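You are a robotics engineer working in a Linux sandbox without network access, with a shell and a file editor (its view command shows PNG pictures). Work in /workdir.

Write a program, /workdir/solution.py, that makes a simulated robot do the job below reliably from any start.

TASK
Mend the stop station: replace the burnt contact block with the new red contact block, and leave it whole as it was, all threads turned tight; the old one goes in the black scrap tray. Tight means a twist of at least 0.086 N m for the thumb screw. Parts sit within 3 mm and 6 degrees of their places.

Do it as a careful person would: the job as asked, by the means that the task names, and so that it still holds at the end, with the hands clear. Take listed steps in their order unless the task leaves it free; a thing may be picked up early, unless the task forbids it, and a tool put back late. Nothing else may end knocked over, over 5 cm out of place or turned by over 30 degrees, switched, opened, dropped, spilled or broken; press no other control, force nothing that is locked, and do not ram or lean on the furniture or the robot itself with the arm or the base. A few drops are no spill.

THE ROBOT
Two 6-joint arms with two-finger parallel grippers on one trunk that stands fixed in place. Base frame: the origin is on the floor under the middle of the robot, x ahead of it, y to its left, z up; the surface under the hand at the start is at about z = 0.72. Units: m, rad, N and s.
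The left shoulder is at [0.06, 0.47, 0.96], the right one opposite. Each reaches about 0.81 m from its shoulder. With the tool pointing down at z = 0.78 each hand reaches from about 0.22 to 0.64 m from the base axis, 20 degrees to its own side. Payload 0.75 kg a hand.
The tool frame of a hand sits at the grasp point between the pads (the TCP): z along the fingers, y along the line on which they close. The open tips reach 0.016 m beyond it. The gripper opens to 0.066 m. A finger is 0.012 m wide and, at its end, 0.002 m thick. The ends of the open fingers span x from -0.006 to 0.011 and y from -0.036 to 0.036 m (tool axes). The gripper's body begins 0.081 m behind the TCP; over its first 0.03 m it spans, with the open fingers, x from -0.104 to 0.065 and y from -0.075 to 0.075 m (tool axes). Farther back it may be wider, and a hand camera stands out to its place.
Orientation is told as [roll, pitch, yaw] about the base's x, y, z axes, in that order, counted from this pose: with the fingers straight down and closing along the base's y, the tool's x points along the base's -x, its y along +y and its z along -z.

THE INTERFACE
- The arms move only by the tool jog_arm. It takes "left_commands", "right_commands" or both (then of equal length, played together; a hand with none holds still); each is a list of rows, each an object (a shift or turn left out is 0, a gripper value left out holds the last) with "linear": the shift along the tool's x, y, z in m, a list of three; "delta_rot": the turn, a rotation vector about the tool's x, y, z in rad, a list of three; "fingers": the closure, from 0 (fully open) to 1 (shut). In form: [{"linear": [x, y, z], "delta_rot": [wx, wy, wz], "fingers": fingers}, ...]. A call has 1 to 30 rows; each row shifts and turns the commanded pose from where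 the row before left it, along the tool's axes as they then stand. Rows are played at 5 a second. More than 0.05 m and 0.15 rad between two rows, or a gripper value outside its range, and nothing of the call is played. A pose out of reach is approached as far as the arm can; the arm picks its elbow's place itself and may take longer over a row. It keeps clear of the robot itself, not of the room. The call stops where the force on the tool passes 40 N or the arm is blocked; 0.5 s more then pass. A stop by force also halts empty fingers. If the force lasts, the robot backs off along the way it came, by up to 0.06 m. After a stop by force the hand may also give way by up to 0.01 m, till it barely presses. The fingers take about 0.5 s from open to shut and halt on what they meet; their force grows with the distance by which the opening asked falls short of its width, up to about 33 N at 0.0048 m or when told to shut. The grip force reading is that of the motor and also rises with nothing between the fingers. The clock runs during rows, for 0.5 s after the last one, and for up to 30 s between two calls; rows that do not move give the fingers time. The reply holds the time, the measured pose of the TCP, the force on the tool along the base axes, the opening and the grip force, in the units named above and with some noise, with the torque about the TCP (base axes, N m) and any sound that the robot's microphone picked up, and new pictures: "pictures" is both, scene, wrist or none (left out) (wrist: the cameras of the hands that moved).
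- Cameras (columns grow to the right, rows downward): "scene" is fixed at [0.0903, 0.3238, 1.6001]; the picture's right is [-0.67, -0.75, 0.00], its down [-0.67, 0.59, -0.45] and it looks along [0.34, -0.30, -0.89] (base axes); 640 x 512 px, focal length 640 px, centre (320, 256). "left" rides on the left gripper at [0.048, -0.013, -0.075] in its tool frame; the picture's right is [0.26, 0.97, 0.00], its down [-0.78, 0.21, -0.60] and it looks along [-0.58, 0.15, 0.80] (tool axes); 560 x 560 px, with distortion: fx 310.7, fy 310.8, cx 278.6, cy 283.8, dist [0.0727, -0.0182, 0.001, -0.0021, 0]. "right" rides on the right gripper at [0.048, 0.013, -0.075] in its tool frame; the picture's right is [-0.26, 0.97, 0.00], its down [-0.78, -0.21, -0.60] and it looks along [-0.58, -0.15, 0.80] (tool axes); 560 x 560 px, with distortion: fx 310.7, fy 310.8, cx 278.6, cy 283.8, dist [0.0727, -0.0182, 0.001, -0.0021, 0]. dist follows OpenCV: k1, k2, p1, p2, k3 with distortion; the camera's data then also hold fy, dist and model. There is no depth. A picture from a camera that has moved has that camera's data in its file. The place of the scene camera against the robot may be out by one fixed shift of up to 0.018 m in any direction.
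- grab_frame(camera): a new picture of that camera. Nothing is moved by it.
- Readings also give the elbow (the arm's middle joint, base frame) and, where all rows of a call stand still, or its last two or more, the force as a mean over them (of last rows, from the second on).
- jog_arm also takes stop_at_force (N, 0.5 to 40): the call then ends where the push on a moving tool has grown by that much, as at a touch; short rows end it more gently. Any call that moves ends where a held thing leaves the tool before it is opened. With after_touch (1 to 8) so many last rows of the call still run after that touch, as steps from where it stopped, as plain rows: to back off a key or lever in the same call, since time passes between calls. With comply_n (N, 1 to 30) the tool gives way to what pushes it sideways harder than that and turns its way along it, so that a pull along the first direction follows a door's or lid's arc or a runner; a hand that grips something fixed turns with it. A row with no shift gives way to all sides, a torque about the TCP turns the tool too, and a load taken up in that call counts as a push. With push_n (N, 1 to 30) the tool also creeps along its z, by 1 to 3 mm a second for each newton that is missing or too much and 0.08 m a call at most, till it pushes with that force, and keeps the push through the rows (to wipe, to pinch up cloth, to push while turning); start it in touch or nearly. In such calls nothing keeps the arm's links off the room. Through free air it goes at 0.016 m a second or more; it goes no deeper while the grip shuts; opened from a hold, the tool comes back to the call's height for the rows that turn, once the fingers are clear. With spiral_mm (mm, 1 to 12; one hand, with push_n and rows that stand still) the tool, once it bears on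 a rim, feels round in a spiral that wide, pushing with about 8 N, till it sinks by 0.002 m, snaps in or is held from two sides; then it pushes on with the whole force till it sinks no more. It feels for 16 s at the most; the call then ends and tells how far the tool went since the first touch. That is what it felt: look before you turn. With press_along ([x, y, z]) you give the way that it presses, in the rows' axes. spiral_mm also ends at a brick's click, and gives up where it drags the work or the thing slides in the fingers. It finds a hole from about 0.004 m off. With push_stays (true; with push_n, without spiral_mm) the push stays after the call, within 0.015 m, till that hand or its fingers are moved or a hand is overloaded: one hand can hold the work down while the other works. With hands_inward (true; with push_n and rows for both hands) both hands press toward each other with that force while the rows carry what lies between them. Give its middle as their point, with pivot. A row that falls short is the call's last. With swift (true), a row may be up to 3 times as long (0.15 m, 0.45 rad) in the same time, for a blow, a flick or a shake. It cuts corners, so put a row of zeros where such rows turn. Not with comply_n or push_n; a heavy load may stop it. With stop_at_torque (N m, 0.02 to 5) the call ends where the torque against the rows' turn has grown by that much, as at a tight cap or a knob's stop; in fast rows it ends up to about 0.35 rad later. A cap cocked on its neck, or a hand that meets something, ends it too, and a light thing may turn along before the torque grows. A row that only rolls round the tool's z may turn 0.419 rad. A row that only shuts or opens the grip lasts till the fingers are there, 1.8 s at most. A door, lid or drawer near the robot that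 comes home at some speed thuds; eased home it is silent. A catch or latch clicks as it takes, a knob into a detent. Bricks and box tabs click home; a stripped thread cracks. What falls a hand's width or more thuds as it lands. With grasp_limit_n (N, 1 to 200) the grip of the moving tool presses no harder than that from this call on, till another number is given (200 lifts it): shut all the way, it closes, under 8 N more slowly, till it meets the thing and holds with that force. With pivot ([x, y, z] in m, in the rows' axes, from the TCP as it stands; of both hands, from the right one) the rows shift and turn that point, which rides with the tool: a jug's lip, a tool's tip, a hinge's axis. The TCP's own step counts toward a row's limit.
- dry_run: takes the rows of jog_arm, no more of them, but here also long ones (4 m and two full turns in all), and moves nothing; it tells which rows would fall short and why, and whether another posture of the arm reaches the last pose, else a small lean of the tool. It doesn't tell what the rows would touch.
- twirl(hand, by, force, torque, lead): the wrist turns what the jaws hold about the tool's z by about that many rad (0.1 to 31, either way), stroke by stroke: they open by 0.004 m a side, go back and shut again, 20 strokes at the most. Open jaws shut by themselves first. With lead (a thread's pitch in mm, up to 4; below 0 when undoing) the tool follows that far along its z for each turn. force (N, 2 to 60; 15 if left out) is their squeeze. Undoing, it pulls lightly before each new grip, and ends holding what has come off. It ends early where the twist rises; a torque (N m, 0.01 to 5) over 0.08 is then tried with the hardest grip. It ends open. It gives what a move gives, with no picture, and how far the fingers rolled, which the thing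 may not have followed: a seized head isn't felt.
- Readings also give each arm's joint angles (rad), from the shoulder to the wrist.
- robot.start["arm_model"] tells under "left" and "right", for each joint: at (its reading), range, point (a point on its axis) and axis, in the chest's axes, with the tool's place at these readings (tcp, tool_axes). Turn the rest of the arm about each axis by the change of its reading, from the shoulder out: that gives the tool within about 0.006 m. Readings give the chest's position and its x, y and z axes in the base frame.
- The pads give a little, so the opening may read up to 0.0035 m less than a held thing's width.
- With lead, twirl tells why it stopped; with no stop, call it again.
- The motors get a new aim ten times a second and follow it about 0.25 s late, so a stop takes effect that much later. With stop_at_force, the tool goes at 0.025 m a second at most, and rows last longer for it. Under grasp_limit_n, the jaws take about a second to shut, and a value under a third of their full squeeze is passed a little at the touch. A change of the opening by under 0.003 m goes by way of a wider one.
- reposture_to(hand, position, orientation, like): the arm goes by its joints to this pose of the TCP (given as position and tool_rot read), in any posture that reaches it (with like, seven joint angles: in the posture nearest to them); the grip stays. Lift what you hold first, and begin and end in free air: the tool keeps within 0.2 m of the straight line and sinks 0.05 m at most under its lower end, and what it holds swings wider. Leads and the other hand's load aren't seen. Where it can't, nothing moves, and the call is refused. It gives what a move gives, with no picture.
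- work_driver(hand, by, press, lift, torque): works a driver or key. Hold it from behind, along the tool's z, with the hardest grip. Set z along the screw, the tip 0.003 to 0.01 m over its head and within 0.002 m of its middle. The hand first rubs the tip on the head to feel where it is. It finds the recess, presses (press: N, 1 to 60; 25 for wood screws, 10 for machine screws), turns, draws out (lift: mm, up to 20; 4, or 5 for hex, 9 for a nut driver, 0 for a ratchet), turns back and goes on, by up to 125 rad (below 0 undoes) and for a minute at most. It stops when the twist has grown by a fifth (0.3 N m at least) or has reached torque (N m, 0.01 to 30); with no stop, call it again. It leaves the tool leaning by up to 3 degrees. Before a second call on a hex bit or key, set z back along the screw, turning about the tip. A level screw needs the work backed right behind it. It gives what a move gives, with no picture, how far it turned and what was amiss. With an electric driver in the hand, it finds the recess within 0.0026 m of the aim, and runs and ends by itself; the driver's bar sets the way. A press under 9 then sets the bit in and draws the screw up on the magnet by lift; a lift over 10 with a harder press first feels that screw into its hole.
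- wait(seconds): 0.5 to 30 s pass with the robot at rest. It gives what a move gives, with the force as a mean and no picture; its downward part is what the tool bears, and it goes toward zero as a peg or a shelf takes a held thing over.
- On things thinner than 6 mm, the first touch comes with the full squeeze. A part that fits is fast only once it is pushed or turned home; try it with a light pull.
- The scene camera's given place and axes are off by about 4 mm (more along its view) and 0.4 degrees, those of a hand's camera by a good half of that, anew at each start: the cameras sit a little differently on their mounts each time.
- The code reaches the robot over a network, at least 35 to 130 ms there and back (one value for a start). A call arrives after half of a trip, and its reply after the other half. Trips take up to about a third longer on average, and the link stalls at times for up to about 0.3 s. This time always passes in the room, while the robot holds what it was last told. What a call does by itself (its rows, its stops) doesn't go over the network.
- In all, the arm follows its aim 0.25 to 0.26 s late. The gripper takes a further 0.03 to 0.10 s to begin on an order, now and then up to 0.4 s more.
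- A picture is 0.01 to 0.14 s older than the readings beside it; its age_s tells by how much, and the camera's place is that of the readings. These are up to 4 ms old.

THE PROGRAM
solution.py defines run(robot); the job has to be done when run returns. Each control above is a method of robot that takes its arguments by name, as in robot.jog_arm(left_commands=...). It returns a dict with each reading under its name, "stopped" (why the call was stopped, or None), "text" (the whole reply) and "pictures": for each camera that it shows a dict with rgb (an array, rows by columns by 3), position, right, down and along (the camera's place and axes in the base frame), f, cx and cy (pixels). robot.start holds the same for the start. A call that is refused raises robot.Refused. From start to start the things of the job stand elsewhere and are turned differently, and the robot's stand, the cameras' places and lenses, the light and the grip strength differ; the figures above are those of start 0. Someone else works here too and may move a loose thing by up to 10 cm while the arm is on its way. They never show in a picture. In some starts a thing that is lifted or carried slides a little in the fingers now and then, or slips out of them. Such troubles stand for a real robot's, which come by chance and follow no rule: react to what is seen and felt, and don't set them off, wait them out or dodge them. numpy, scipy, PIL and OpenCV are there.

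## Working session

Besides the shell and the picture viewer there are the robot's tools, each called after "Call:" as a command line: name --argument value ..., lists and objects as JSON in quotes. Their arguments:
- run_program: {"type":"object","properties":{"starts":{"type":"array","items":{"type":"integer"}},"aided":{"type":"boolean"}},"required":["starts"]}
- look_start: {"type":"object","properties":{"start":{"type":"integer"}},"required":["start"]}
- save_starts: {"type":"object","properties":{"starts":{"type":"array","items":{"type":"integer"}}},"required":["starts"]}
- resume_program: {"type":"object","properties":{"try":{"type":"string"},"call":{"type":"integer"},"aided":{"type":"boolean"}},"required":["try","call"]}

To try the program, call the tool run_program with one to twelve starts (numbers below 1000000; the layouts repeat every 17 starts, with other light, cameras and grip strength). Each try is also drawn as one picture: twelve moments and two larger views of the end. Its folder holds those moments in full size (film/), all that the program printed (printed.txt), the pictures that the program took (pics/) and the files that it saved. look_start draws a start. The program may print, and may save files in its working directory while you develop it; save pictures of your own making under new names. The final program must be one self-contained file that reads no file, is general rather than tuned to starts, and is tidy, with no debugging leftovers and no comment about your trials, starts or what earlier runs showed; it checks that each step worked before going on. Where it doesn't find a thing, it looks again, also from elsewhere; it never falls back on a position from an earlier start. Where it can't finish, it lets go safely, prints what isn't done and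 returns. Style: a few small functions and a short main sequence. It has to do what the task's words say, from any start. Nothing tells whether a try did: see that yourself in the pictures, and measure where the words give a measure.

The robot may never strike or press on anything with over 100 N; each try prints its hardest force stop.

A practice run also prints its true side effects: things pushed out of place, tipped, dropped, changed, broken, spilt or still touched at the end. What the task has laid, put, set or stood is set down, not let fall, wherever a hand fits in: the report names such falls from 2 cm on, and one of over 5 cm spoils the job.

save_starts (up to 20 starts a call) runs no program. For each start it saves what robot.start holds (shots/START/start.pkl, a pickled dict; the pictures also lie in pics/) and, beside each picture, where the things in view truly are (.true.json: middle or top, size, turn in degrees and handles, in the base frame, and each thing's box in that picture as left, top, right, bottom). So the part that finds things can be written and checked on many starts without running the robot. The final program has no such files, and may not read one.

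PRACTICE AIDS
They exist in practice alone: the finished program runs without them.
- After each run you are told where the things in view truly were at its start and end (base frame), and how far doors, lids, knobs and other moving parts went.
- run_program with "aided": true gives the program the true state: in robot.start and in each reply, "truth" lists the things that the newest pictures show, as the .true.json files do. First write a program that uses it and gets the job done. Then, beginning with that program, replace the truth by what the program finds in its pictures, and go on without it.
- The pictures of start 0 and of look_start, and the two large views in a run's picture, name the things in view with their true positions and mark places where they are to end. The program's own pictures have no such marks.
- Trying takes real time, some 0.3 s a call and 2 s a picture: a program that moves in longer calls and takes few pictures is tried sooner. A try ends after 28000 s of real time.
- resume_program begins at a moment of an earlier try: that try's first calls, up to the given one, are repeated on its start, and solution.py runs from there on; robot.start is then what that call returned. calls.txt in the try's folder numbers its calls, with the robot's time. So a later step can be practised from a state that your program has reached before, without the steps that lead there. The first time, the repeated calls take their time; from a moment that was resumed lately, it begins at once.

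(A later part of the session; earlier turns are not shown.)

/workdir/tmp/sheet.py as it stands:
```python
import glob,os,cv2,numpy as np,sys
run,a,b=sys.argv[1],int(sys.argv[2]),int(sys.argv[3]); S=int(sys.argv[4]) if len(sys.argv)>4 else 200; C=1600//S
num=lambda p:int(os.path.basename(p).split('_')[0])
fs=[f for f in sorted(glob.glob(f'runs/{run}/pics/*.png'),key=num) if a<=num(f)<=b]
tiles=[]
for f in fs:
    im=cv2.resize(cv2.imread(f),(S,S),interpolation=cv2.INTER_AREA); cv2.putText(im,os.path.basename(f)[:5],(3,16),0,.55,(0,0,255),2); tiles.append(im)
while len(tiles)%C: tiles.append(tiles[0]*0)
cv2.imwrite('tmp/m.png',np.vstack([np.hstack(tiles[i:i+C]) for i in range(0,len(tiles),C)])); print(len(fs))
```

View /workdir/tmp/m1.png

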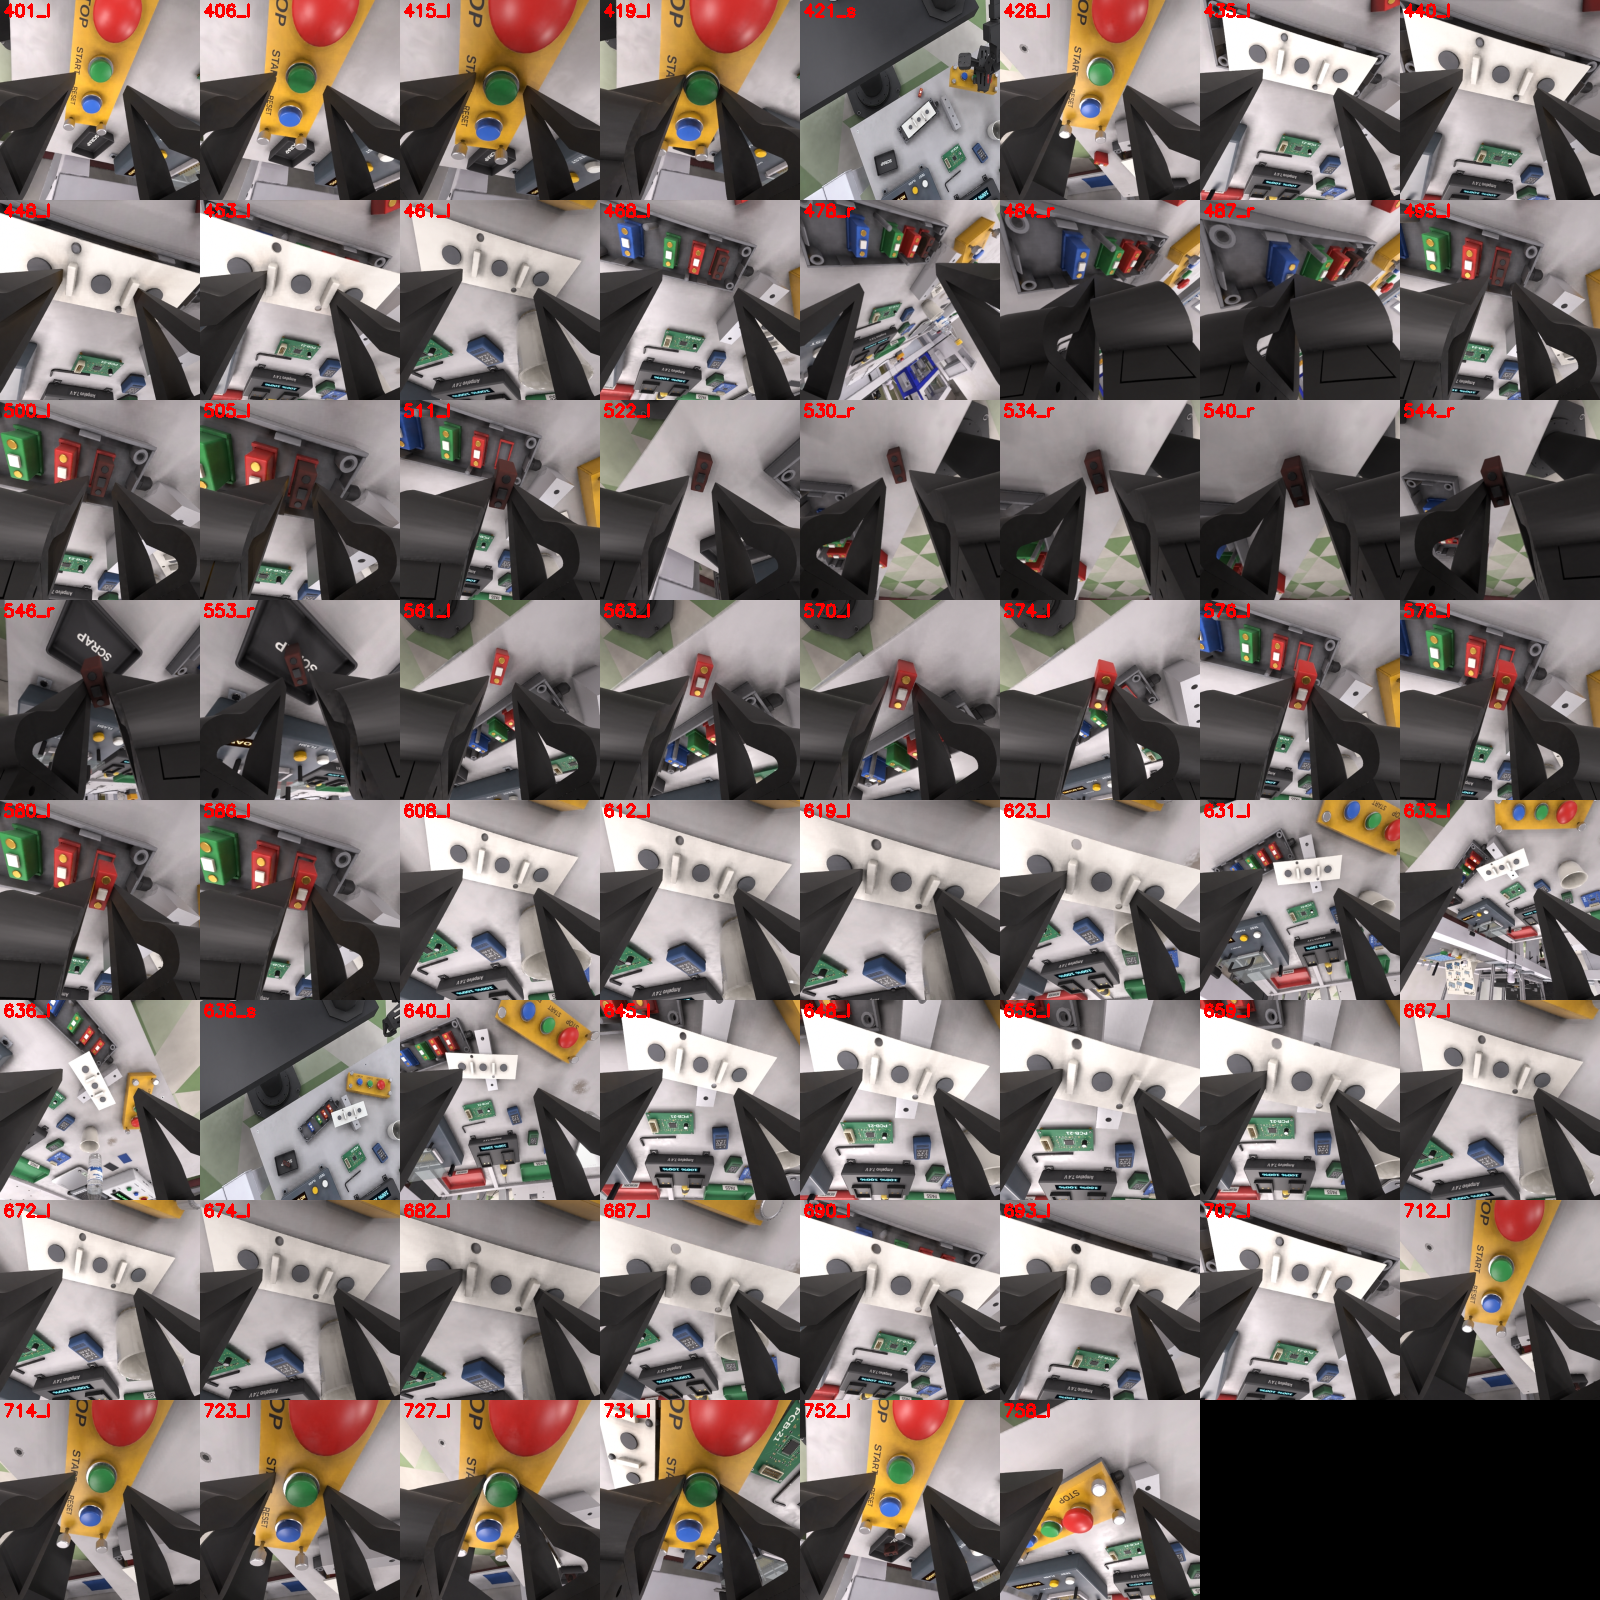

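Call:
run_program --starts '[1079,1080,1081,1082,1083,1084,1085,1086,1087,1088,1089,1090]'

```text
start 1079: the program ran to its end; ended at 1839 s after 1029 calls; force stops 0; side effects: none; picture: runs/068_start1079/film.png
truly, at the start (base frame, m): stop station base middle [0.465, 0.118, 0.741], turned -109.0 degrees; stop station lid middle [0.462, 0.109, 0.764], turned -109.0 degrees; red contact block middle [0.346, -0.083, 0.735], turned 132.0 degrees; red button head middle [0.479, 0.157, 0.789], turned -109.0 degrees; green button head middle [0.462, 0.109, 0.784], turned -109.0 degrees; blue button head middle [0.446, 0.062, 0.784], turned -109.0 degrees; thumb screw middle [0.469, 0.208, 0.762], turned -109.0 degrees; thumb screw middle [0.518, 0.19, 0.762], turned -109.0 degrees; thumb screw middle [0.406, 0.028, 0.762], turned -109.0 degrees; thumb screw middle [0.455, 0.011, 0.762], turned -109.0 degrees; black scrap tray top [0.464, -0.085, 0.724], turned -74.0 degrees; black scrap tray middle [0.464, -0.085, 0.732], turned -74.0 degrees; screw stand middle [0.47, 0.295, 0.744], turned -90.0 degrees; flash button middle [0.642, 0.01, 0.772], slid to -0.0 (shut 0.0, open 0.004); circuit board middle [0.63, 0.23, 0.729], turned -86.0 degrees; small white cup middle [0.63, 0.45, 0.759], turned -90.0 degrees
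truly, at the end (base frame, m): stop station base middle [0.469, 0.116, 0.741], turned -109.0 degrees; stop station lid middle [0.466, 0.107, 0.764], turned -109.0 degrees; red button head middle [0.482, 0.155, 0.789], turned -109.0 degrees; green button head middle [0.466, 0.107, 0.784], turned -109.0 degrees; blue button head middle [0.449, 0.06, 0.784], turned -109.0 degrees; thumb screw middle [0.472, 0.206, 0.762], turned -147.0 degrees; thumb screw middle [0.521, 0.189, 0.762], turned -147.0 degrees; thumb screw middle [0.41, 0.026, 0.762], turned -162.0 degrees; thumb screw middle [0.459, 0.009, 0.762], turned -144.0 degrees; burnt contact block middle [0.464, -0.084, 0.739], turned -46.0 degrees; black scrap tray top [0.464, -0.085, 0.724], turned -74.0 degrees; screw stand middle [0.47, 0.295, 0.744], turned -90.0 degrees
truly, parts that move: flash button slides from 0 (shut) to 4 (open) mm: -0 at the start, -0 to -0 on the way, -0 at the end; tester lid clamp turns from 0 (shut) to 90 (open) degrees: 90 at the start, 90 to 90 on the way, 90 at the end; test button slides from 0 (shut) to 4 (open) mm: -0 at the start, -0 to -0 on the way, -0 at the end
Trouble: the right hand fell short of [0.402 0.089 0.845]
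Done.

start 1080: the program ran to its end; ended at 1640 s after 832 calls; force stops 0; side effects: none; picture: runs/068_start1080/film.png
truly, at the start (base frame, m): stop station base middle [0.336, 0.003, 0.741], turned -93.0 degrees; stop station lid middle [0.335, -0.006, 0.764], turned -93.0 degrees; red contact block middle [0.417, -0.086, 0.735], turned -169.0 degrees; red button head middle [0.338, 0.044, 0.789], turned -93.0 degrees; green button head middle [0.335, -0.006, 0.784], turned -93.0 degrees; blue button head middle [0.333, -0.056, 0.784], turned -93.0 degrees; thumb screw middle [0.314, 0.09, 0.762], turned -93.0 degrees; thumb screw middle [0.366, 0.088, 0.762], turned -93.0 degrees; thumb screw middle [0.304, -0.099, 0.762], turned -93.0 degrees; thumb screw middle [0.356, -0.102, 0.762], turned -93.0 degrees; black scrap tray top [0.428, -0.186, 0.724], turned -88.0 degrees; black scrap tray middle [0.428, -0.186, 0.732], turned -88.0 degrees; tester lid clamp middle [0.621, -0.218, 0.817], turned to 90.0 degrees (shut 0.0, open 90.0); screw stand middle [0.37, 0.195, 0.744], turned -90.0 degrees; flash button middle [0.542, -0.09, 0.772], slid to -0.0 (shut 0.0, open 0.004); test button middle [0.542, -0.04, 0.772], slid to -0.0 (shut 0.0, open 0.004)
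truly, at the end (base frame, m): stop station base middle [0.324, 0.004, 0.741], turned -93.0 degrees; stop station lid middle [0.323, -0.006, 0.764], turned -93.0 degrees; red button head middle [0.326, 0.044, 0.789], turned -93.0 degrees; green button head middle [0.323, -0.006, 0.784], turned -93.0 degrees; blue button head middle [0.32, -0.056, 0.784], turned -93.0 degrees; thumb screw middle [0.303, 0.091, 0.762], turned -137.0 degrees; thumb screw middle [0.355, 0.088, 0.762], turned -129.0 degrees; thumb screw middle [0.291, -0.099, 0.762], turned -135.0 degrees; thumb screw middle [0.343, -0.102, 0.762], turned -133.0 degrees; burnt contact block middle [0.427, -0.186, 0.739], turned 127.0 degrees; black scrap tray top [0.428, -0.186, 0.724], turned -88.0 degrees; small white cup middle [0.53, 0.35, 0.759], turned -90.0 degrees; screw stand middle [0.37, 0.195, 0.744], turned -90.0 degrees; black scrap tray middle [0.428, -0.186, 0.732], turned -88.0 degrees; battery pack middle [0.57, 0.25, 0.731], turned -80.0 degrees; green cup nest middle [0.705, -0.615, 0.857], turned -90.0 degrees
truly, parts that move: tester lid clamp turns from 0 (shut) to 90 (open) degrees: 90 at the start, 90 to 90 on the way, 90 at the end; flash button slides from 0 (shut) to 4 (open) mm: -0 at the start, -0 to -0 on the way, -0 at the end; test button slides from 0 (shut) to 4 (open) mm: -0 at the start, -0 to -0 on the way, -0 at the end; tester lid turns from 0 (shut) to 100 (open) degrees: -0 at the start, -0 to -0 on the way, -0 at the end; sprung pin bed slides from 0 (shut) to 1 (open) mm: -0 at the start, -0 to -0 on the way, -0 at the end
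Done.

start 1081: the program ran to its end; ended at 1900 s after 1006 calls; force stops 0; side effects: none; picture: runs/068_start1081/film.png
truly, at the start (base frame, m): stop station base middle [0.393, 0.01, 0.741], turned -71.0 degrees; stop station lid middle [0.396, 0.001, 0.764], turned -71.0 degrees; red contact block middle [0.259, -0.221, 0.735], turned 104.0 degrees; red button head middle [0.38, 0.049, 0.789], turned -71.0 degrees; green button head middle [0.396, 0.001, 0.784], turned -71.0 degrees; blue button head middle [0.412, -0.046, 0.784], turned -71.0 degrees; thumb screw middle [0.341, 0.083, 0.762], turned -71.0 degrees; thumb screw middle [0.39, 0.1, 0.762], turned -71.0 degrees; thumb screw middle [0.402, -0.097, 0.762], turned -71.0 degrees; thumb screw middle [0.451, -0.08, 0.762], turned -71.0 degrees; black scrap tray top [0.405, -0.192, 0.724], turned -104.0 degrees; tester lid clamp middle [0.621, -0.218, 0.817], turned to 90.0 degrees (shut 0.0, open 90.0); black scrap tray middle [0.405, -0.192, 0.732], turned -104.0 degrees; flash button middle [0.542, -0.09, 0.772], slid to -0.0 (shut 0.0, open 0.004); screw stand middle [0.37, 0.195, 0.744], turned -90.0 degrees; tester lid middle [0.678, -0.12, 0.8], turned to -0.0 degrees (shut 0.0, open 100.0)
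truly, at the end (base frame, m): stop station base middle [0.394, 0.01, 0.741], turned -72.0 degrees; stop station lid middle [0.397, 0.001, 0.764], turned -72.0 degrees; red button head middle [0.381, 0.048, 0.789], turned -72.0 degrees; green button head middle [0.397, 0.001, 0.784], turned -72.0 degrees; blue button head middle [0.413, -0.047, 0.784], turned -72.0 degrees; thumb screw middle [0.342, 0.083, 0.762], turned -91.0 degrees; thumb screw middle [0.392, 0.099, 0.762], turned -115.0 degrees; thumb screw middle [0.402, -0.097, 0.762], turned -108.0 degrees; thumb screw middle [0.452, -0.081, 0.762], turned -124.0 degrees; burnt contact block middle [0.406, -0.191, 0.739], turned 128.0 degrees; black scrap tray top [0.405, -0.192, 0.724], turned -104.0 degrees; small white cup middle [0.53, 0.35, 0.759], turned -90.0 degrees; screw stand middle [0.37, 0.195, 0.744], turned -90.0 degrees; black scrap tray middle [0.405, -0.192, 0.732], turned -104.0 degrees; tester lid clamp middle [0.621, -0.218, 0.817], turned to 90.0 degrees (shut 0.0, open 90.0); green cup nest middle [0.705, -0.615, 0.857], turned -90.0 degrees
truly, parts that move: tester lid clamp turns from 0 (shut) to 90 (open) degrees: 90 at the start, 90 to 90 on the way, 90 at the end; flash button slides from 0 (shut) to 4 (open) mm: -0 at the start, -0 to -0 on the way, -0 at the end; tester lid turns from 0 (shut) to 100 (open) degrees: -0 at the start, -0 to -0 on the way, -0 at the end; test button slides from 0 (shut) to 4 (open) mm: -0 at the start, -0 to -0 on the way, -0 at the end
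Done.

start 1082: the program ran to its end; ended at 1788 s after 991 calls; force stops 0; side effects: none; picture: runs/068_start1082/film.png
truly, at the start (base frame, m): stop station base middle [0.411, 0.077, 0.741], turned -101.0 degrees; stop station lid middle [0.41, 0.068, 0.764], turned -101.0 degrees; red contact block middle [0.387, -0.097, 0.735], turned -68.0 degrees; red button head middle [0.419, 0.117, 0.789], turned -101.0 degrees; green button head middle [0.41, 0.068, 0.784], turned -101.0 degrees; blue button head middle [0.4, 0.019, 0.784], turned -101.0 degrees; thumb screw middle [0.402, 0.166, 0.762], turned -101.0 degrees; thumb screw middle [0.453, 0.156, 0.762], turned -101.0 degrees; thumb screw middle [0.366, -0.02, 0.762], turned -101.0 degrees; thumb screw middle [0.417, -0.03, 0.762], turned -101.0 degrees; black scrap tray top [0.48, -0.125, 0.724], turned 79.0 degrees; screw stand middle [0.47, 0.245, 0.744], turned -90.0 degrees; circuit board middle [0.63, 0.18, 0.729], turned -86.0 degrees; small white cup middle [0.63, 0.4, 0.759], turned -90.0 degrees; battery pack middle [0.67, 0.3, 0.731], turned -80.0 degrees; black scrap tray middle [0.48, -0.125, 0.732], turned 79.0 degrees
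truly, at the end (base frame, m): stop station base middle [0.412, 0.075, 0.741], turned -101.0 degrees; stop station lid middle [0.41, 0.066, 0.764], turned -101.0 degrees; red button head middle [0.42, 0.116, 0.789], turned -101.0 degrees; green button head middle [0.41, 0.066, 0.784], turned -101.0 degrees; blue button head middle [0.401, 0.017, 0.784], turned -101.0 degrees; thumb screw middle [0.403, 0.165, 0.762], turned 158.0 degrees; thumb screw middle [0.454, 0.155, 0.762], turned -147.0 degrees; thumb screw middle [0.367, -0.022, 0.762], turned -146.0 degrees; thumb screw middle [0.418, -0.032, 0.762], turned -133.0 degrees; burnt contact block middle [0.481, -0.125, 0.739], turned 128.0 degrees; black scrap tray top [0.483, -0.122, 0.724], turned 79.0 degrees; screw stand middle [0.47, 0.245, 0.744], turned -90.0 degrees
truly, parts that move: flash button slides from 0 (shut) to 4 (open) mm: -0 at the start, -0 to -0 on the way, -0 at the end; test button slides from 0 (shut) to 4 (open) mm: -0 at the start, -0 to -0 on the way, -0 at the end; tester lid clamp turns from 0 (shut) to 90 (open) degrees: 90 at the start, 90 to 90 on the way, 90 at the end; tester lid turns from 0 (shut) to 100 (open) degrees: -0 at the start, -0 to -0 on the way, -0 at the end
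Done.

start 1083: the program ran to its end; ended at 1563 s after 832 calls; force stops 0; side effects: none; picture: runs/068_start1083/film.png
truly, at the start (base frame, m): stop station base middle [0.394, 0.137, 0.741], turned -107.0 degrees; stop station lid middle [0.391, 0.129, 0.764], turned -107.0 degrees; red contact block middle [0.36, -0.038, 0.735], turned 74.0 degrees; red button head middle [0.406, 0.177, 0.789], turned -107.0 degrees; green button head middle [0.391, 0.129, 0.784], turned -107.0 degrees; blue button head middle [0.376, 0.081, 0.784], turned -107.0 degrees; thumb screw middle [0.395, 0.227, 0.762], turned -107.0 degrees; thumb screw middle [0.444, 0.212, 0.762], turned -107.0 degrees; thumb screw middle [0.338, 0.046, 0.762], turned -107.0 degrees; thumb screw middle [0.388, 0.03, 0.762], turned -107.0 degrees; black scrap tray top [0.461, -0.104, 0.724], turned -112.0 degrees; screw stand middle [0.42, 0.295, 0.744], turned -90.0 degrees; black scrap tray middle [0.461, -0.104, 0.732], turned -112.0 degrees; flash button middle [0.592, 0.01, 0.772], slid to -0.0 (shut 0.0, open 0.004); test button middle [0.592, 0.06, 0.772], slid to -0.0 (shut 0.0, open 0.004); tester lid clamp middle [0.671, -0.118, 0.817], turned to 90.0 degrees (shut 0.0, open 90.0)
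truly, at the end (base frame, m): stop station base middle [0.382, 0.144, 0.741], turned -111.0 degrees; stop station lid middle [0.379, 0.135, 0.764], turned -111.0 degrees; red button head middle [0.397, 0.182, 0.789], turned -111.0 degrees; green button head middle [0.379, 0.135, 0.784], turned -111.0 degrees; blue button head middle [0.361, 0.089, 0.784], turned -111.0 degrees; thumb screw middle [0.388, 0.233, 0.762], turned -154.0 degrees; thumb screw middle [0.437, 0.215, 0.762], turned 173.0 degrees; thumb screw middle [0.321, 0.056, 0.762], turned 143.0 degrees; thumb screw middle [0.369, 0.037, 0.762], turned -171.0 degrees; burnt contact block middle [0.462, -0.102, 0.739], turned 132.0 degrees; black scrap tray top [0.461, -0.104, 0.724], turned -112.0 degrees; screw stand middle [0.42, 0.295, 0.744], turned -90.0 degrees; small white cup middle [0.58, 0.45, 0.759], turned -90.0 degrees; battery pack middle [0.62, 0.35, 0.731], turned -80.0 degrees
truly, parts that move: flash button slides from 0 (shut) to 4 (open) mm: -0 at the start, -0 to -0 on the way, -0 at the end; test button slides from 0 (shut) to 4 (open) mm: -0 at the start, -0 to -0 on the way, -0 at the end; tester lid clamp turns from 0 (shut) to 90 (open) degrees: 90 at the start, 90 to 90 on the way, 90 at the end; tester lid turns from 0 (shut) to 100 (open) degrees: -0 at the start, -0 to -0 on the way, -0 at the end; sprung pin bed slides from 0 (shut) to 1 (open) mm: -0 at the start, -0 to -0 on the way, -0 at the end
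Done.

start 1084: the program ran to its end; ended at 1584 s after 864 calls; force stops 0; side effects: none; picture: runs/068_start1084/film.png
truly, at the start (base frame, m): stop station base middle [0.387, 0.124, 0.741], turned -93.0 degrees; stop station lid middle [0.386, 0.115, 0.764], turned -93.0 degrees; red contact block middle [0.47, 0.155, 0.735], turned 115.0 degrees; red button head middle [0.389, 0.165, 0.789], turned -93.0 degrees; green button head middle [0.386, 0.115, 0.784], turned -93.0 degrees; blue button head middle [0.384, 0.065, 0.784], turned -93.0 degrees; thumb screw middle [0.366, 0.211, 0.762], turned -93.0 degrees; thumb screw middle [0.418, 0.208, 0.762], turned -93.0 degrees; thumb screw middle [0.355, 0.022, 0.762], turned -93.0 degrees; thumb screw middle [0.407, 0.019, 0.762], turned -93.0 degrees; black scrap tray top [0.512, -0.026, 0.724], turned -50.0 degrees; screw stand middle [0.47, 0.345, 0.744], turned -90.0 degrees; black scrap tray middle [0.512, -0.026, 0.732], turned -50.0 degrees; flash button middle [0.642, 0.06, 0.772], slid to -0.0 (shut 0.0, open 0.004); circuit board middle [0.63, 0.28, 0.729], turned -86.0 degrees; test button middle [0.642, 0.11, 0.772], slid to -0.0 (shut 0.0, open 0.004)
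truly, at the end (base frame, m): stop station base middle [0.388, 0.124, 0.741], turned -93.0 degrees; stop station lid middle [0.387, 0.115, 0.764], turned -93.0 degrees; red button head middle [0.39, 0.165, 0.789], turned -93.0 degrees; green button head middle [0.387, 0.115, 0.784], turned -93.0 degrees; blue button head middle [0.385, 0.065, 0.784], turned -93.0 degrees; thumb screw middle [0.367, 0.212, 0.762], turned -137.0 degrees; thumb screw middle [0.419, 0.209, 0.762], turned -131.0 degrees; thumb screw middle [0.356, 0.022, 0.762], turned -135.0 degrees; thumb screw middle [0.408, 0.019, 0.762], turned -143.0 degrees; burnt contact block middle [0.511, -0.026, 0.739], turned 135.0 degrees; black scrap tray top [0.514, -0.024, 0.724], turned -50.0 degrees; screw stand middle [0.47, 0.345, 0.744], turned -90.0 degrees; small white cup middle [0.63, 0.5, 0.759], turned -90.0 degrees
truly, parts that move: flash button slides from 0 (shut) to 4 (open) mm: -0 at the start, -0 to -0 on the way, -0 at the end; test button slides from 0 (shut) to 4 (open) mm: -0 at the start, -0 to -0 on the way, -0 at the end; tester lid clamp turns from 0 (shut) to 90 (open) degrees: 90 at the start, 90 to 90 on the way, 90 at the end; tester lid turns from 0 (shut) to 100 (open) degrees: -0 at the start, -0 to -0 on the way, -0 at the end; sprung pin bed slides from 0 (shut) to 1 (open) mm: -0 at the start, -0 to -0 on the way, -0 at the end
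Done.

start 1085: the program ran to its end; ended at 1634 s after 855 calls; force stops 0; side effects: none; picture: runs/068_start1085/film.png
truly, at the start (base frame, m): stop station base middle [0.364, 0.076, 0.741], turned -91.0 degrees; stop station lid middle [0.364, 0.067, 0.764], turned -91.0 degrees; red contact block middle [0.492, 0.199, 0.735], turned 73.0 degrees; red button head middle [0.364, 0.117, 0.789], turned -91.0 degrees; green button head middle [0.364, 0.067, 0.784], turned -91.0 degrees; blue button head middle [0.363, 0.017, 0.784], turned -91.0 degrees; thumb screw middle [0.339, 0.163, 0.762], turned -91.0 degrees; thumb screw middle [0.391, 0.162, 0.762], turned -91.0 degrees; thumb screw middle [0.336, -0.027, 0.762], turned -91.0 degrees; thumb screw middle [0.388, -0.028, 0.762], turned -91.0 degrees; black scrap tray top [0.488, -0.048, 0.724], turned -124.0 degrees; screw stand middle [0.47, 0.295, 0.744], turned -90.0 degrees; black scrap tray middle [0.488, -0.048, 0.732], turned -124.0 degrees; small white cup middle [0.63, 0.45, 0.759], turned -90.0 degrees; circuit board middle [0.63, 0.23, 0.729], turned -86.0 degrees; battery pack middle [0.67, 0.35, 0.731], turned -80.0 degrees
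truly, at the end (base frame, m): stop station base middle [0.352, 0.083, 0.741], turned -97.0 degrees; stop station lid middle [0.35, 0.074, 0.764], turned -97.0 degrees; red button head middle [0.357, 0.124, 0.789], turned -97.0 degrees; green button head middle [0.35, 0.074, 0.784], turned -97.0 degrees; blue button head middle [0.344, 0.025, 0.784], turned -97.0 degrees; thumb screw middle [0.336, 0.172, 0.762], turned -145.0 degrees; thumb screw middle [0.388, 0.165, 0.762], turned -139.0 degrees; thumb screw middle [0.313, -0.017, 0.762], turned -154.0 degrees; thumb screw middle [0.364, -0.023, 0.762], turned 163.0 degrees; burnt contact block middle [0.487, -0.048, 0.739], turned 134.0 degrees; black scrap tray top [0.49, -0.045, 0.724], turned -124.0 degrees; screw stand middle [0.47, 0.295, 0.744], turned -90.0 degrees; small white cup middle [0.63, 0.45, 0.759], turned -90.0 degrees
truly, parts that move: flash button slides from 0 (shut) to 4 (open) mm: -0 at the start, -0 to -0 on the way, -0 at the end; test button slides from 0 (shut) to 4 (open) mm: -0 at the start, -0 to -0 on the way, -0 at the end; tester lid clamp turns from 0 (shut) to 90 (open) degrees: 90 at the start, 90 to 90 on the way, 90 at the end; tester lid turns from 0 (shut) to 100 (open) degrees: -0 at the start, -0 to -0 on the way, -0 at the end; sprung pin bed slides from 0 (shut) to 1 (open) mm: -0 at the start, -0 to -0 on the way, -0 at the end
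Done.

start 1086: the program ran to its end; ended at 1647 s after 905 calls; force stops 0; side effects: none; picture: runs/068_start1086/film.png
truly, at the start (base frame, m): stop station base middle [0.39, 0.136, 0.741], turned -108.0 degrees; stop station lid middle [0.387, 0.127, 0.764], turned -108.0 degrees; red contact block middle [0.352, 0.322, 0.735], turned -75.0 degrees; red button head middle [0.403, 0.175, 0.789], turned -108.0 degrees; green button head middle [0.387, 0.127, 0.784], turned -108.0 degrees; blue button head middle [0.372, 0.08, 0.784], turned -108.0 degrees; thumb screw middle [0.392, 0.226, 0.762], turned -108.0 degrees; thumb screw middle [0.441, 0.21, 0.762], turned -108.0 degrees; thumb screw middle [0.333, 0.045, 0.762], turned -108.0 degrees; thumb screw middle [0.382, 0.029, 0.762], turned -108.0 degrees; black scrap tray top [0.531, 0.039, 0.724], turned -112.0 degrees; screw stand middle [0.47, 0.345, 0.744], turned -90.0 degrees; black scrap tray middle [0.531, 0.039, 0.732], turned -112.0 degrees; small white cup middle [0.63, 0.5, 0.759], turned -90.0 degrees; circuit board middle [0.63, 0.28, 0.729], turned -86.0 degrees; battery pack middle [0.67, 0.4, 0.731], turned -80.0 degrees
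truly, at the end (base frame, m): stop station base middle [0.389, 0.136, 0.741], turned -108.0 degrees; stop station lid middle [0.387, 0.127, 0.764], turned -108.0 degrees; red button head middle [0.402, 0.174, 0.789], turned -108.0 degrees; green button head middle [0.387, 0.127, 0.784], turned -108.0 degrees; blue button head middle [0.372, 0.079, 0.784], turned -108.0 degrees; thumb screw middle [0.391, 0.225, 0.762], turned -152.0 degrees; thumb screw middle [0.44, 0.21, 0.762], turned -157.0 degrees; thumb screw middle [0.333, 0.044, 0.762], turned -170.0 degrees; thumb screw middle [0.383, 0.029, 0.762], turned -147.0 degrees; burnt contact block middle [0.528, 0.042, 0.739], turned -132.0 degrees; black scrap tray top [0.531, 0.038, 0.724], turned -112.0 degrees; screw stand middle [0.47, 0.345, 0.744], turned -90.0 degrees; small white cup middle [0.63, 0.5, 0.759], turned -90.0 degrees
truly, parts that move: flash button slides from 0 (shut) to 4 (open) mm: -0 at the start, -0 to -0 on the way, -0 at the end; test button slides from 0 (shut) to 4 (open) mm: -0 at the start, -0 to -0 on the way, -0 at the end; tester lid clamp turns from 0 (shut) to 90 (open) degrees: 90 at the start, 90 to 90 on the way, 90 at the end
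Done.

start 1087: the program ran to its end; ended at 1723 s after 933 calls; force stops 0; side effects: none; picture: runs/068_start1087/film.png
truly, at the start (base frame, m): stop station base middle [0.407, 0.041, 0.741], turned -97.0 degrees; stop station lid middle [0.406, 0.032, 0.764], turned -97.0 degrees; red contact block middle [0.319, -0.095, 0.735], turned -65.0 degrees; red button head middle [0.412, 0.081, 0.789], turned -97.0 degrees; green button head middle [0.406, 0.032, 0.784], turned -97.0 degrees; blue button head middle [0.399, -0.018, 0.784], turned -97.0 degrees; thumb screw middle [0.392, 0.129, 0.762], turned -97.0 degrees; thumb screw middle [0.444, 0.123, 0.762], turned -97.0 degrees; thumb screw middle [0.368, -0.059, 0.762], turned -97.0 degrees; thumb screw middle [0.419, -0.066, 0.762], turned -97.0 degrees; black scrap tray top [0.406, -0.185, 0.724], turned -97.0 degrees; screw stand middle [0.42, 0.195, 0.744], turned -90.0 degrees; circuit board middle [0.58, 0.13, 0.729], turned -86.0 degrees; black scrap tray middle [0.406, -0.185, 0.732], turned -97.0 degrees; battery pack middle [0.62, 0.25, 0.731], turned -80.0 degrees; small white cup middle [0.58, 0.35, 0.759], turned -90.0 degrees
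truly, at the end (base frame, m): stop station base middle [0.411, 0.042, 0.741], turned -97.0 degrees; stop station lid middle [0.41, 0.033, 0.764], turned -97.0 degrees; red button head middle [0.416, 0.082, 0.789], turned -97.0 degrees; green button head middle [0.41, 0.033, 0.784], turned -97.0 degrees; blue button head middle [0.404, -0.017, 0.784], turned -97.0 degrees; thumb screw middle [0.395, 0.13, 0.762], turned -140.0 degrees; thumb screw middle [0.447, 0.124, 0.762], turned -137.0 degrees; thumb screw middle [0.372, -0.058, 0.762], turned -132.0 degrees; thumb screw middle [0.424, -0.065, 0.762], turned -136.0 degrees; burnt contact block middle [0.406, -0.185, 0.739], turned 129.0 degrees; black scrap tray top [0.407, -0.185, 0.724], turned -97.0 degrees; screw stand middle [0.42, 0.195, 0.744], turned -90.0 degrees; black scrap tray middle [0.407, -0.185, 0.732], turned -97.0 degrees
truly, parts that move: flash button slides from 0 (shut) to 4 (open) mm: -0 at the start, -0 to -0 on the way, -0 at the end; test button slides from 0 (shut) to 4 (open) mm: -0 at the start, -0 to -0 on the way, -0 at the end; tester lid clamp turns from 0 (shut) to 90 (open) degrees: 90 at the start, 90 to 90 on the way, 90 at the end; tester lid turns from 0 (shut) to 100 (open) degrees: -0 at the start, -0 to -0 on the way, -0 at the end; sprung pin bed slides from 0 (shut) to 1 (open) mm: -0 at the start, -0 to -0 on the way, -0 at the end
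Done.

start 1088: the program ran to its end; ended at 1559 s after 834 calls; force stops 0; side effects: none; picture: runs/068_start1088/film.png
truly, at the start (base frame, m): stop station base middle [0.372, 0.187, 0.741], turned -113.0 degrees; stop station lid middle [0.368, 0.179, 0.764], turned -113.0 degrees; red contact block middle [0.361, -0.006, 0.735], turned -170.0 degrees; red button head middle [0.387, 0.225, 0.789], turned -113.0 degrees; green button head middle [0.368, 0.179, 0.784], turned -113.0 degrees; blue button head middle [0.349, 0.133, 0.784], turned -113.0 degrees; thumb screw middle [0.381, 0.277, 0.762], turned -113.0 degrees; thumb screw middle [0.429, 0.257, 0.762], turned -113.0 degrees; thumb screw middle [0.308, 0.101, 0.762], turned -113.0 degrees; thumb screw middle [0.356, 0.081, 0.762], turned -113.0 degrees; black scrap tray top [0.459, -0.04, 0.724], turned -104.0 degrees; screw stand middle [0.42, 0.345, 0.744], turned -90.0 degrees; small white cup middle [0.58, 0.5, 0.759], turned -90.0 degrees; black scrap tray middle [0.459, -0.04, 0.732], turned -104.0 degrees; battery pack middle [0.62, 0.4, 0.731], turned -80.0 degrees; flash button middle [0.592, 0.06, 0.772], slid to -0.0 (shut 0.0, open 0.004)
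truly, at the end (base frame, m): stop station base middle [0.373, 0.187, 0.741], turned -112.0 degrees; stop station lid middle [0.369, 0.178, 0.764], turned -112.0 degrees; red button head middle [0.388, 0.225, 0.789], turned -112.0 degrees; green button head middle [0.369, 0.178, 0.784], turned -112.0 degrees; blue button head middle [0.351, 0.132, 0.784], turned -112.0 degrees; thumb screw middle [0.381, 0.276, 0.762], turned -155.0 degrees; thumb screw middle [0.429, 0.257, 0.762], turned -159.0 degrees; thumb screw middle [0.31, 0.1, 0.762], turned -174.0 degrees; thumb screw middle [0.358, 0.081, 0.762], turned -164.0 degrees; burnt contact block middle [0.456, -0.036, 0.739], turned -141.0 degrees; black scrap tray top [0.462, -0.043, 0.724], turned -104.0 degrees; screw stand middle [0.42, 0.345, 0.744], turned -90.0 degrees
truly, parts that move: flash button slides from 0 (shut) to 4 (open) mm: -0 at the start, -0 to -0 on the way, -0 at the end; tester lid clamp turns from 0 (shut) to 90 (open) degrees: 90 at the start, 90 to 90 on the way, 90 at the end; test button slides from 0 (shut) to 4 (open) mm: -0 at the start, -0 to -0 on the way, -0 at the end; tester lid turns from 0 (shut) to 100 (open) degrees: -0 at the start, -0 to -0 on the way, -0 at the end
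Done.

start 1089: the program ran to its end; ended at 1716 s after 914 calls; force stops 0; side effects: none; picture: runs/068_start1089/film.png
truly, at the start (base frame, m): stop station base middle [0.351, 0.075, 0.741], turned -73.0 degrees; stop station lid middle [0.353, 0.066, 0.764], turned -73.0 degrees; red contact block middle [0.461, 0.065, 0.735], turned -133.0 degrees; red button head middle [0.339, 0.114, 0.789], turned -73.0 degrees; green button head middle [0.353, 0.066, 0.784], turned -73.0 degrees; blue button head middle [0.368, 0.018, 0.784], turned -73.0 degrees; thumb screw middle [0.301, 0.15, 0.762], turned -73.0 degrees; thumb screw middle [0.351, 0.165, 0.762], turned -73.0 degrees; thumb screw middle [0.355, -0.032, 0.762], turned -73.0 degrees; thumb screw middle [0.405, -0.018, 0.762], turned -73.0 degrees; black scrap tray top [0.41, -0.149, 0.724], turned -157.0 degrees; black scrap tray middle [0.41, -0.149, 0.732], turned -157.0 degrees; screw stand middle [0.42, 0.245, 0.744], turned -90.0 degrees; flash button middle [0.592, -0.04, 0.772], slid to -0.0 (shut 0.0, open 0.004); test button middle [0.592, 0.01, 0.772], slid to -0.0 (shut 0.0, open 0.004); tester lid clamp middle [0.671, -0.168, 0.817], turned to 90.0 degrees (shut 0.0, open 90.0)
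truly, at the end (base frame, m): stop station base middle [0.333, 0.082, 0.741], turned -81.0 degrees; stop station lid middle [0.335, 0.074, 0.764], turned -81.0 degrees; red button head middle [0.327, 0.123, 0.789], turned -81.0 degrees; green button head middle [0.335, 0.074, 0.784], turned -81.0 degrees; blue button head middle [0.343, 0.024, 0.784], turned -81.0 degrees; thumb screw middle [0.294, 0.163, 0.762], turned -120.0 degrees; thumb screw middle [0.345, 0.172, 0.762], turned -128.0 degrees; thumb screw middle [0.324, -0.024, 0.762], turned -110.0 degrees; thumb screw middle [0.376, -0.016, 0.762], turned -113.0 degrees; burnt contact block middle [0.412, -0.147, 0.739], turned 133.0 degrees; black scrap tray top [0.411, -0.149, 0.724], turned -157.0 degrees; screw stand middle [0.42, 0.245, 0.744], turned -90.0 degrees; small white cup middle [0.58, 0.4, 0.759], turned -90.0 degrees
truly, parts that move: flash button slides from 0 (shut) to 4 (open) mm: -0 at the start, -0 to -0 on the way, -0 at the end; test button slides from 0 (shut) to 4 (open) mm: -0 at the start, -0 to -0 on the way, -0 at the end; tester lid clamp turns from 0 (shut) to 90 (open) degrees: 90 at the start, 90 to 90 on the way, 90 at the end
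Done.

start 1090: the program ran to its end; ended at 1732 s after 922 calls; force stops 0; side effects: none; picture: runs/068_start1090/film.png
truly, at the start (base frame, m): stop station base middle [0.38, 0.043, 0.741], turned -125.0 degrees; stop station lid middle [0.375, 0.035, 0.764], turned -125.0 degrees; red contact block middle [0.322, -0.141, 0.735], turned 130.0 degrees; red button head middle [0.403, 0.077, 0.789], turned -125.0 degrees; green button head middle [0.375, 0.035, 0.784], turned -125.0 degrees; blue button head middle [0.347, -0.006, 0.784], turned -125.0 degrees; thumb screw middle [0.408, 0.128, 0.762], turned -125.0 degrees; thumb screw middle [0.45, 0.099, 0.762], turned -125.0 degrees; thumb screw middle [0.3, -0.028, 0.762], turned -125.0 degrees; thumb screw middle [0.342, -0.058, 0.762], turned -125.0 degrees; black scrap tray top [0.437, -0.164, 0.724], turned 101.0 degrees; screw stand middle [0.42, 0.195, 0.744], turned -90.0 degrees; circuit board middle [0.58, 0.13, 0.729], turned -86.0 degrees; black scrap tray middle [0.437, -0.164, 0.732], turned 101.0 degrees; test button middle [0.592, -0.04, 0.772], slid to -0.0 (shut 0.0, open 0.004); battery pack middle [0.62, 0.25, 0.731], turned -80.0 degrees
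truly, at the end (base frame, m): stop station base middle [0.363, 0.046, 0.741], turned -124.0 degrees; stop station lid middle [0.358, 0.038, 0.764], turned -124.0 degrees; red button head middle [0.386, 0.079, 0.789], turned -124.0 degrees; green button head middle [0.358, 0.038, 0.784], turned -124.0 degrees; blue button head middle [0.33, -0.003, 0.784], turned -124.0 degrees; thumb screw middle [0.39, 0.131, 0.762], turned -165.0 degrees; thumb screw middle [0.433, 0.102, 0.762], turned -169.0 degrees; thumb screw middle [0.283, -0.026, 0.762], turned -168.0 degrees; thumb screw middle [0.326, -0.055, 0.762], turned -165.0 degrees; burnt contact block middle [0.44, -0.163, 0.739], turned 128.0 degrees; black scrap tray top [0.437, -0.164, 0.724], turned 101.0 degrees; small white cup middle [0.58, 0.35, 0.759], turned -90.0 degrees; screw stand middle [0.42, 0.195, 0.744], turned -90.0 degrees; water bottle middle [0.68, 0.51, 0.826], turned -70.0 degrees
truly, parts that move: test button slides from 0 (shut) to 4 (open) mm: -0 at the start, -0 to -0 on the way, -0 at the end; flash button slides from 0 (shut) to 4 (open) mm: -0 at the start, -0 to -0 on the way, -0 at the end; tester lid clamp turns from 0 (shut) to 90 (open) degrees: 90 at the start, 90 to 90 on the way, 90 at the end; tester lid turns from 0 (shut) to 100 (open) degrees: -0 at the start, -0 to -0 on the way, -0 at the end
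Done.
```

```bash
cd /workdir; export OMP_NUM_THREADS=1; cat > tmp/inside.py <<'E'
import glob,os,cv2,numpy as np
num=lambda p:int(os.path.basename(p).split('_')[0])
S=178; tiles=[]
for run in sorted(glob.glob('runs/06[78]_start*')):
    fs=sorted(glob.glob(run+'/pics/*_left.png'),key=num)
    ims=[cv2.resize(cv2.imread(f),(S,S),interpolation=cv2.INTER_AREA) for f in fs]
    def held(im):
        h=cv2.cvtColor(im,cv2.COLOR_BGR2HSV).astype(int); c=h[60:95,82:98]
        red=(((c[...,0]<8)|(c[...,0]>170))&(c[...,1]>120)&(c[...,2]>70)).mean()
        yel=((h[...,0]>12)&(h[...,0]<30)&(h[...,1]>130)).mean()
        return red>.25 and yel<.06
    k=max(i for i,im in enumerate(ims) if held(im))
    def lid(im):
        h=cv2.cvtColor(im,cv2.COLOR_BGR2HSV).astype(int)[:30,75:115]
        return (((h[...,0]<8)|(h[...,0]>170))&(h[...,1]>120)).mean()>.5
    j=next(i for i in range(k+1,len(ims)) if lid(ims[i]))
    t=[ims[k].copy(),ims[j-3],ims[j-1]]; cv2.putText(t[0],run[-4:],(3,S-6),0,.6,(0,255,255),2); tiles.append(np.hstack(t))
cv2.imwrite('tmp/m2.png',np.vstack([np.hstack(tiles[i:i+3]) for i in range(0,24,3)]))
E
python3 tmp/inside.py; python3 tmp/sheet.py 068_start1079 480 680 178; cp tmp/m.png tmp/m1.png; for r in runs/06[78]_start*; do cmp -s $r/solution.py solution.py || echo differs $r; done
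```

```text
32
```

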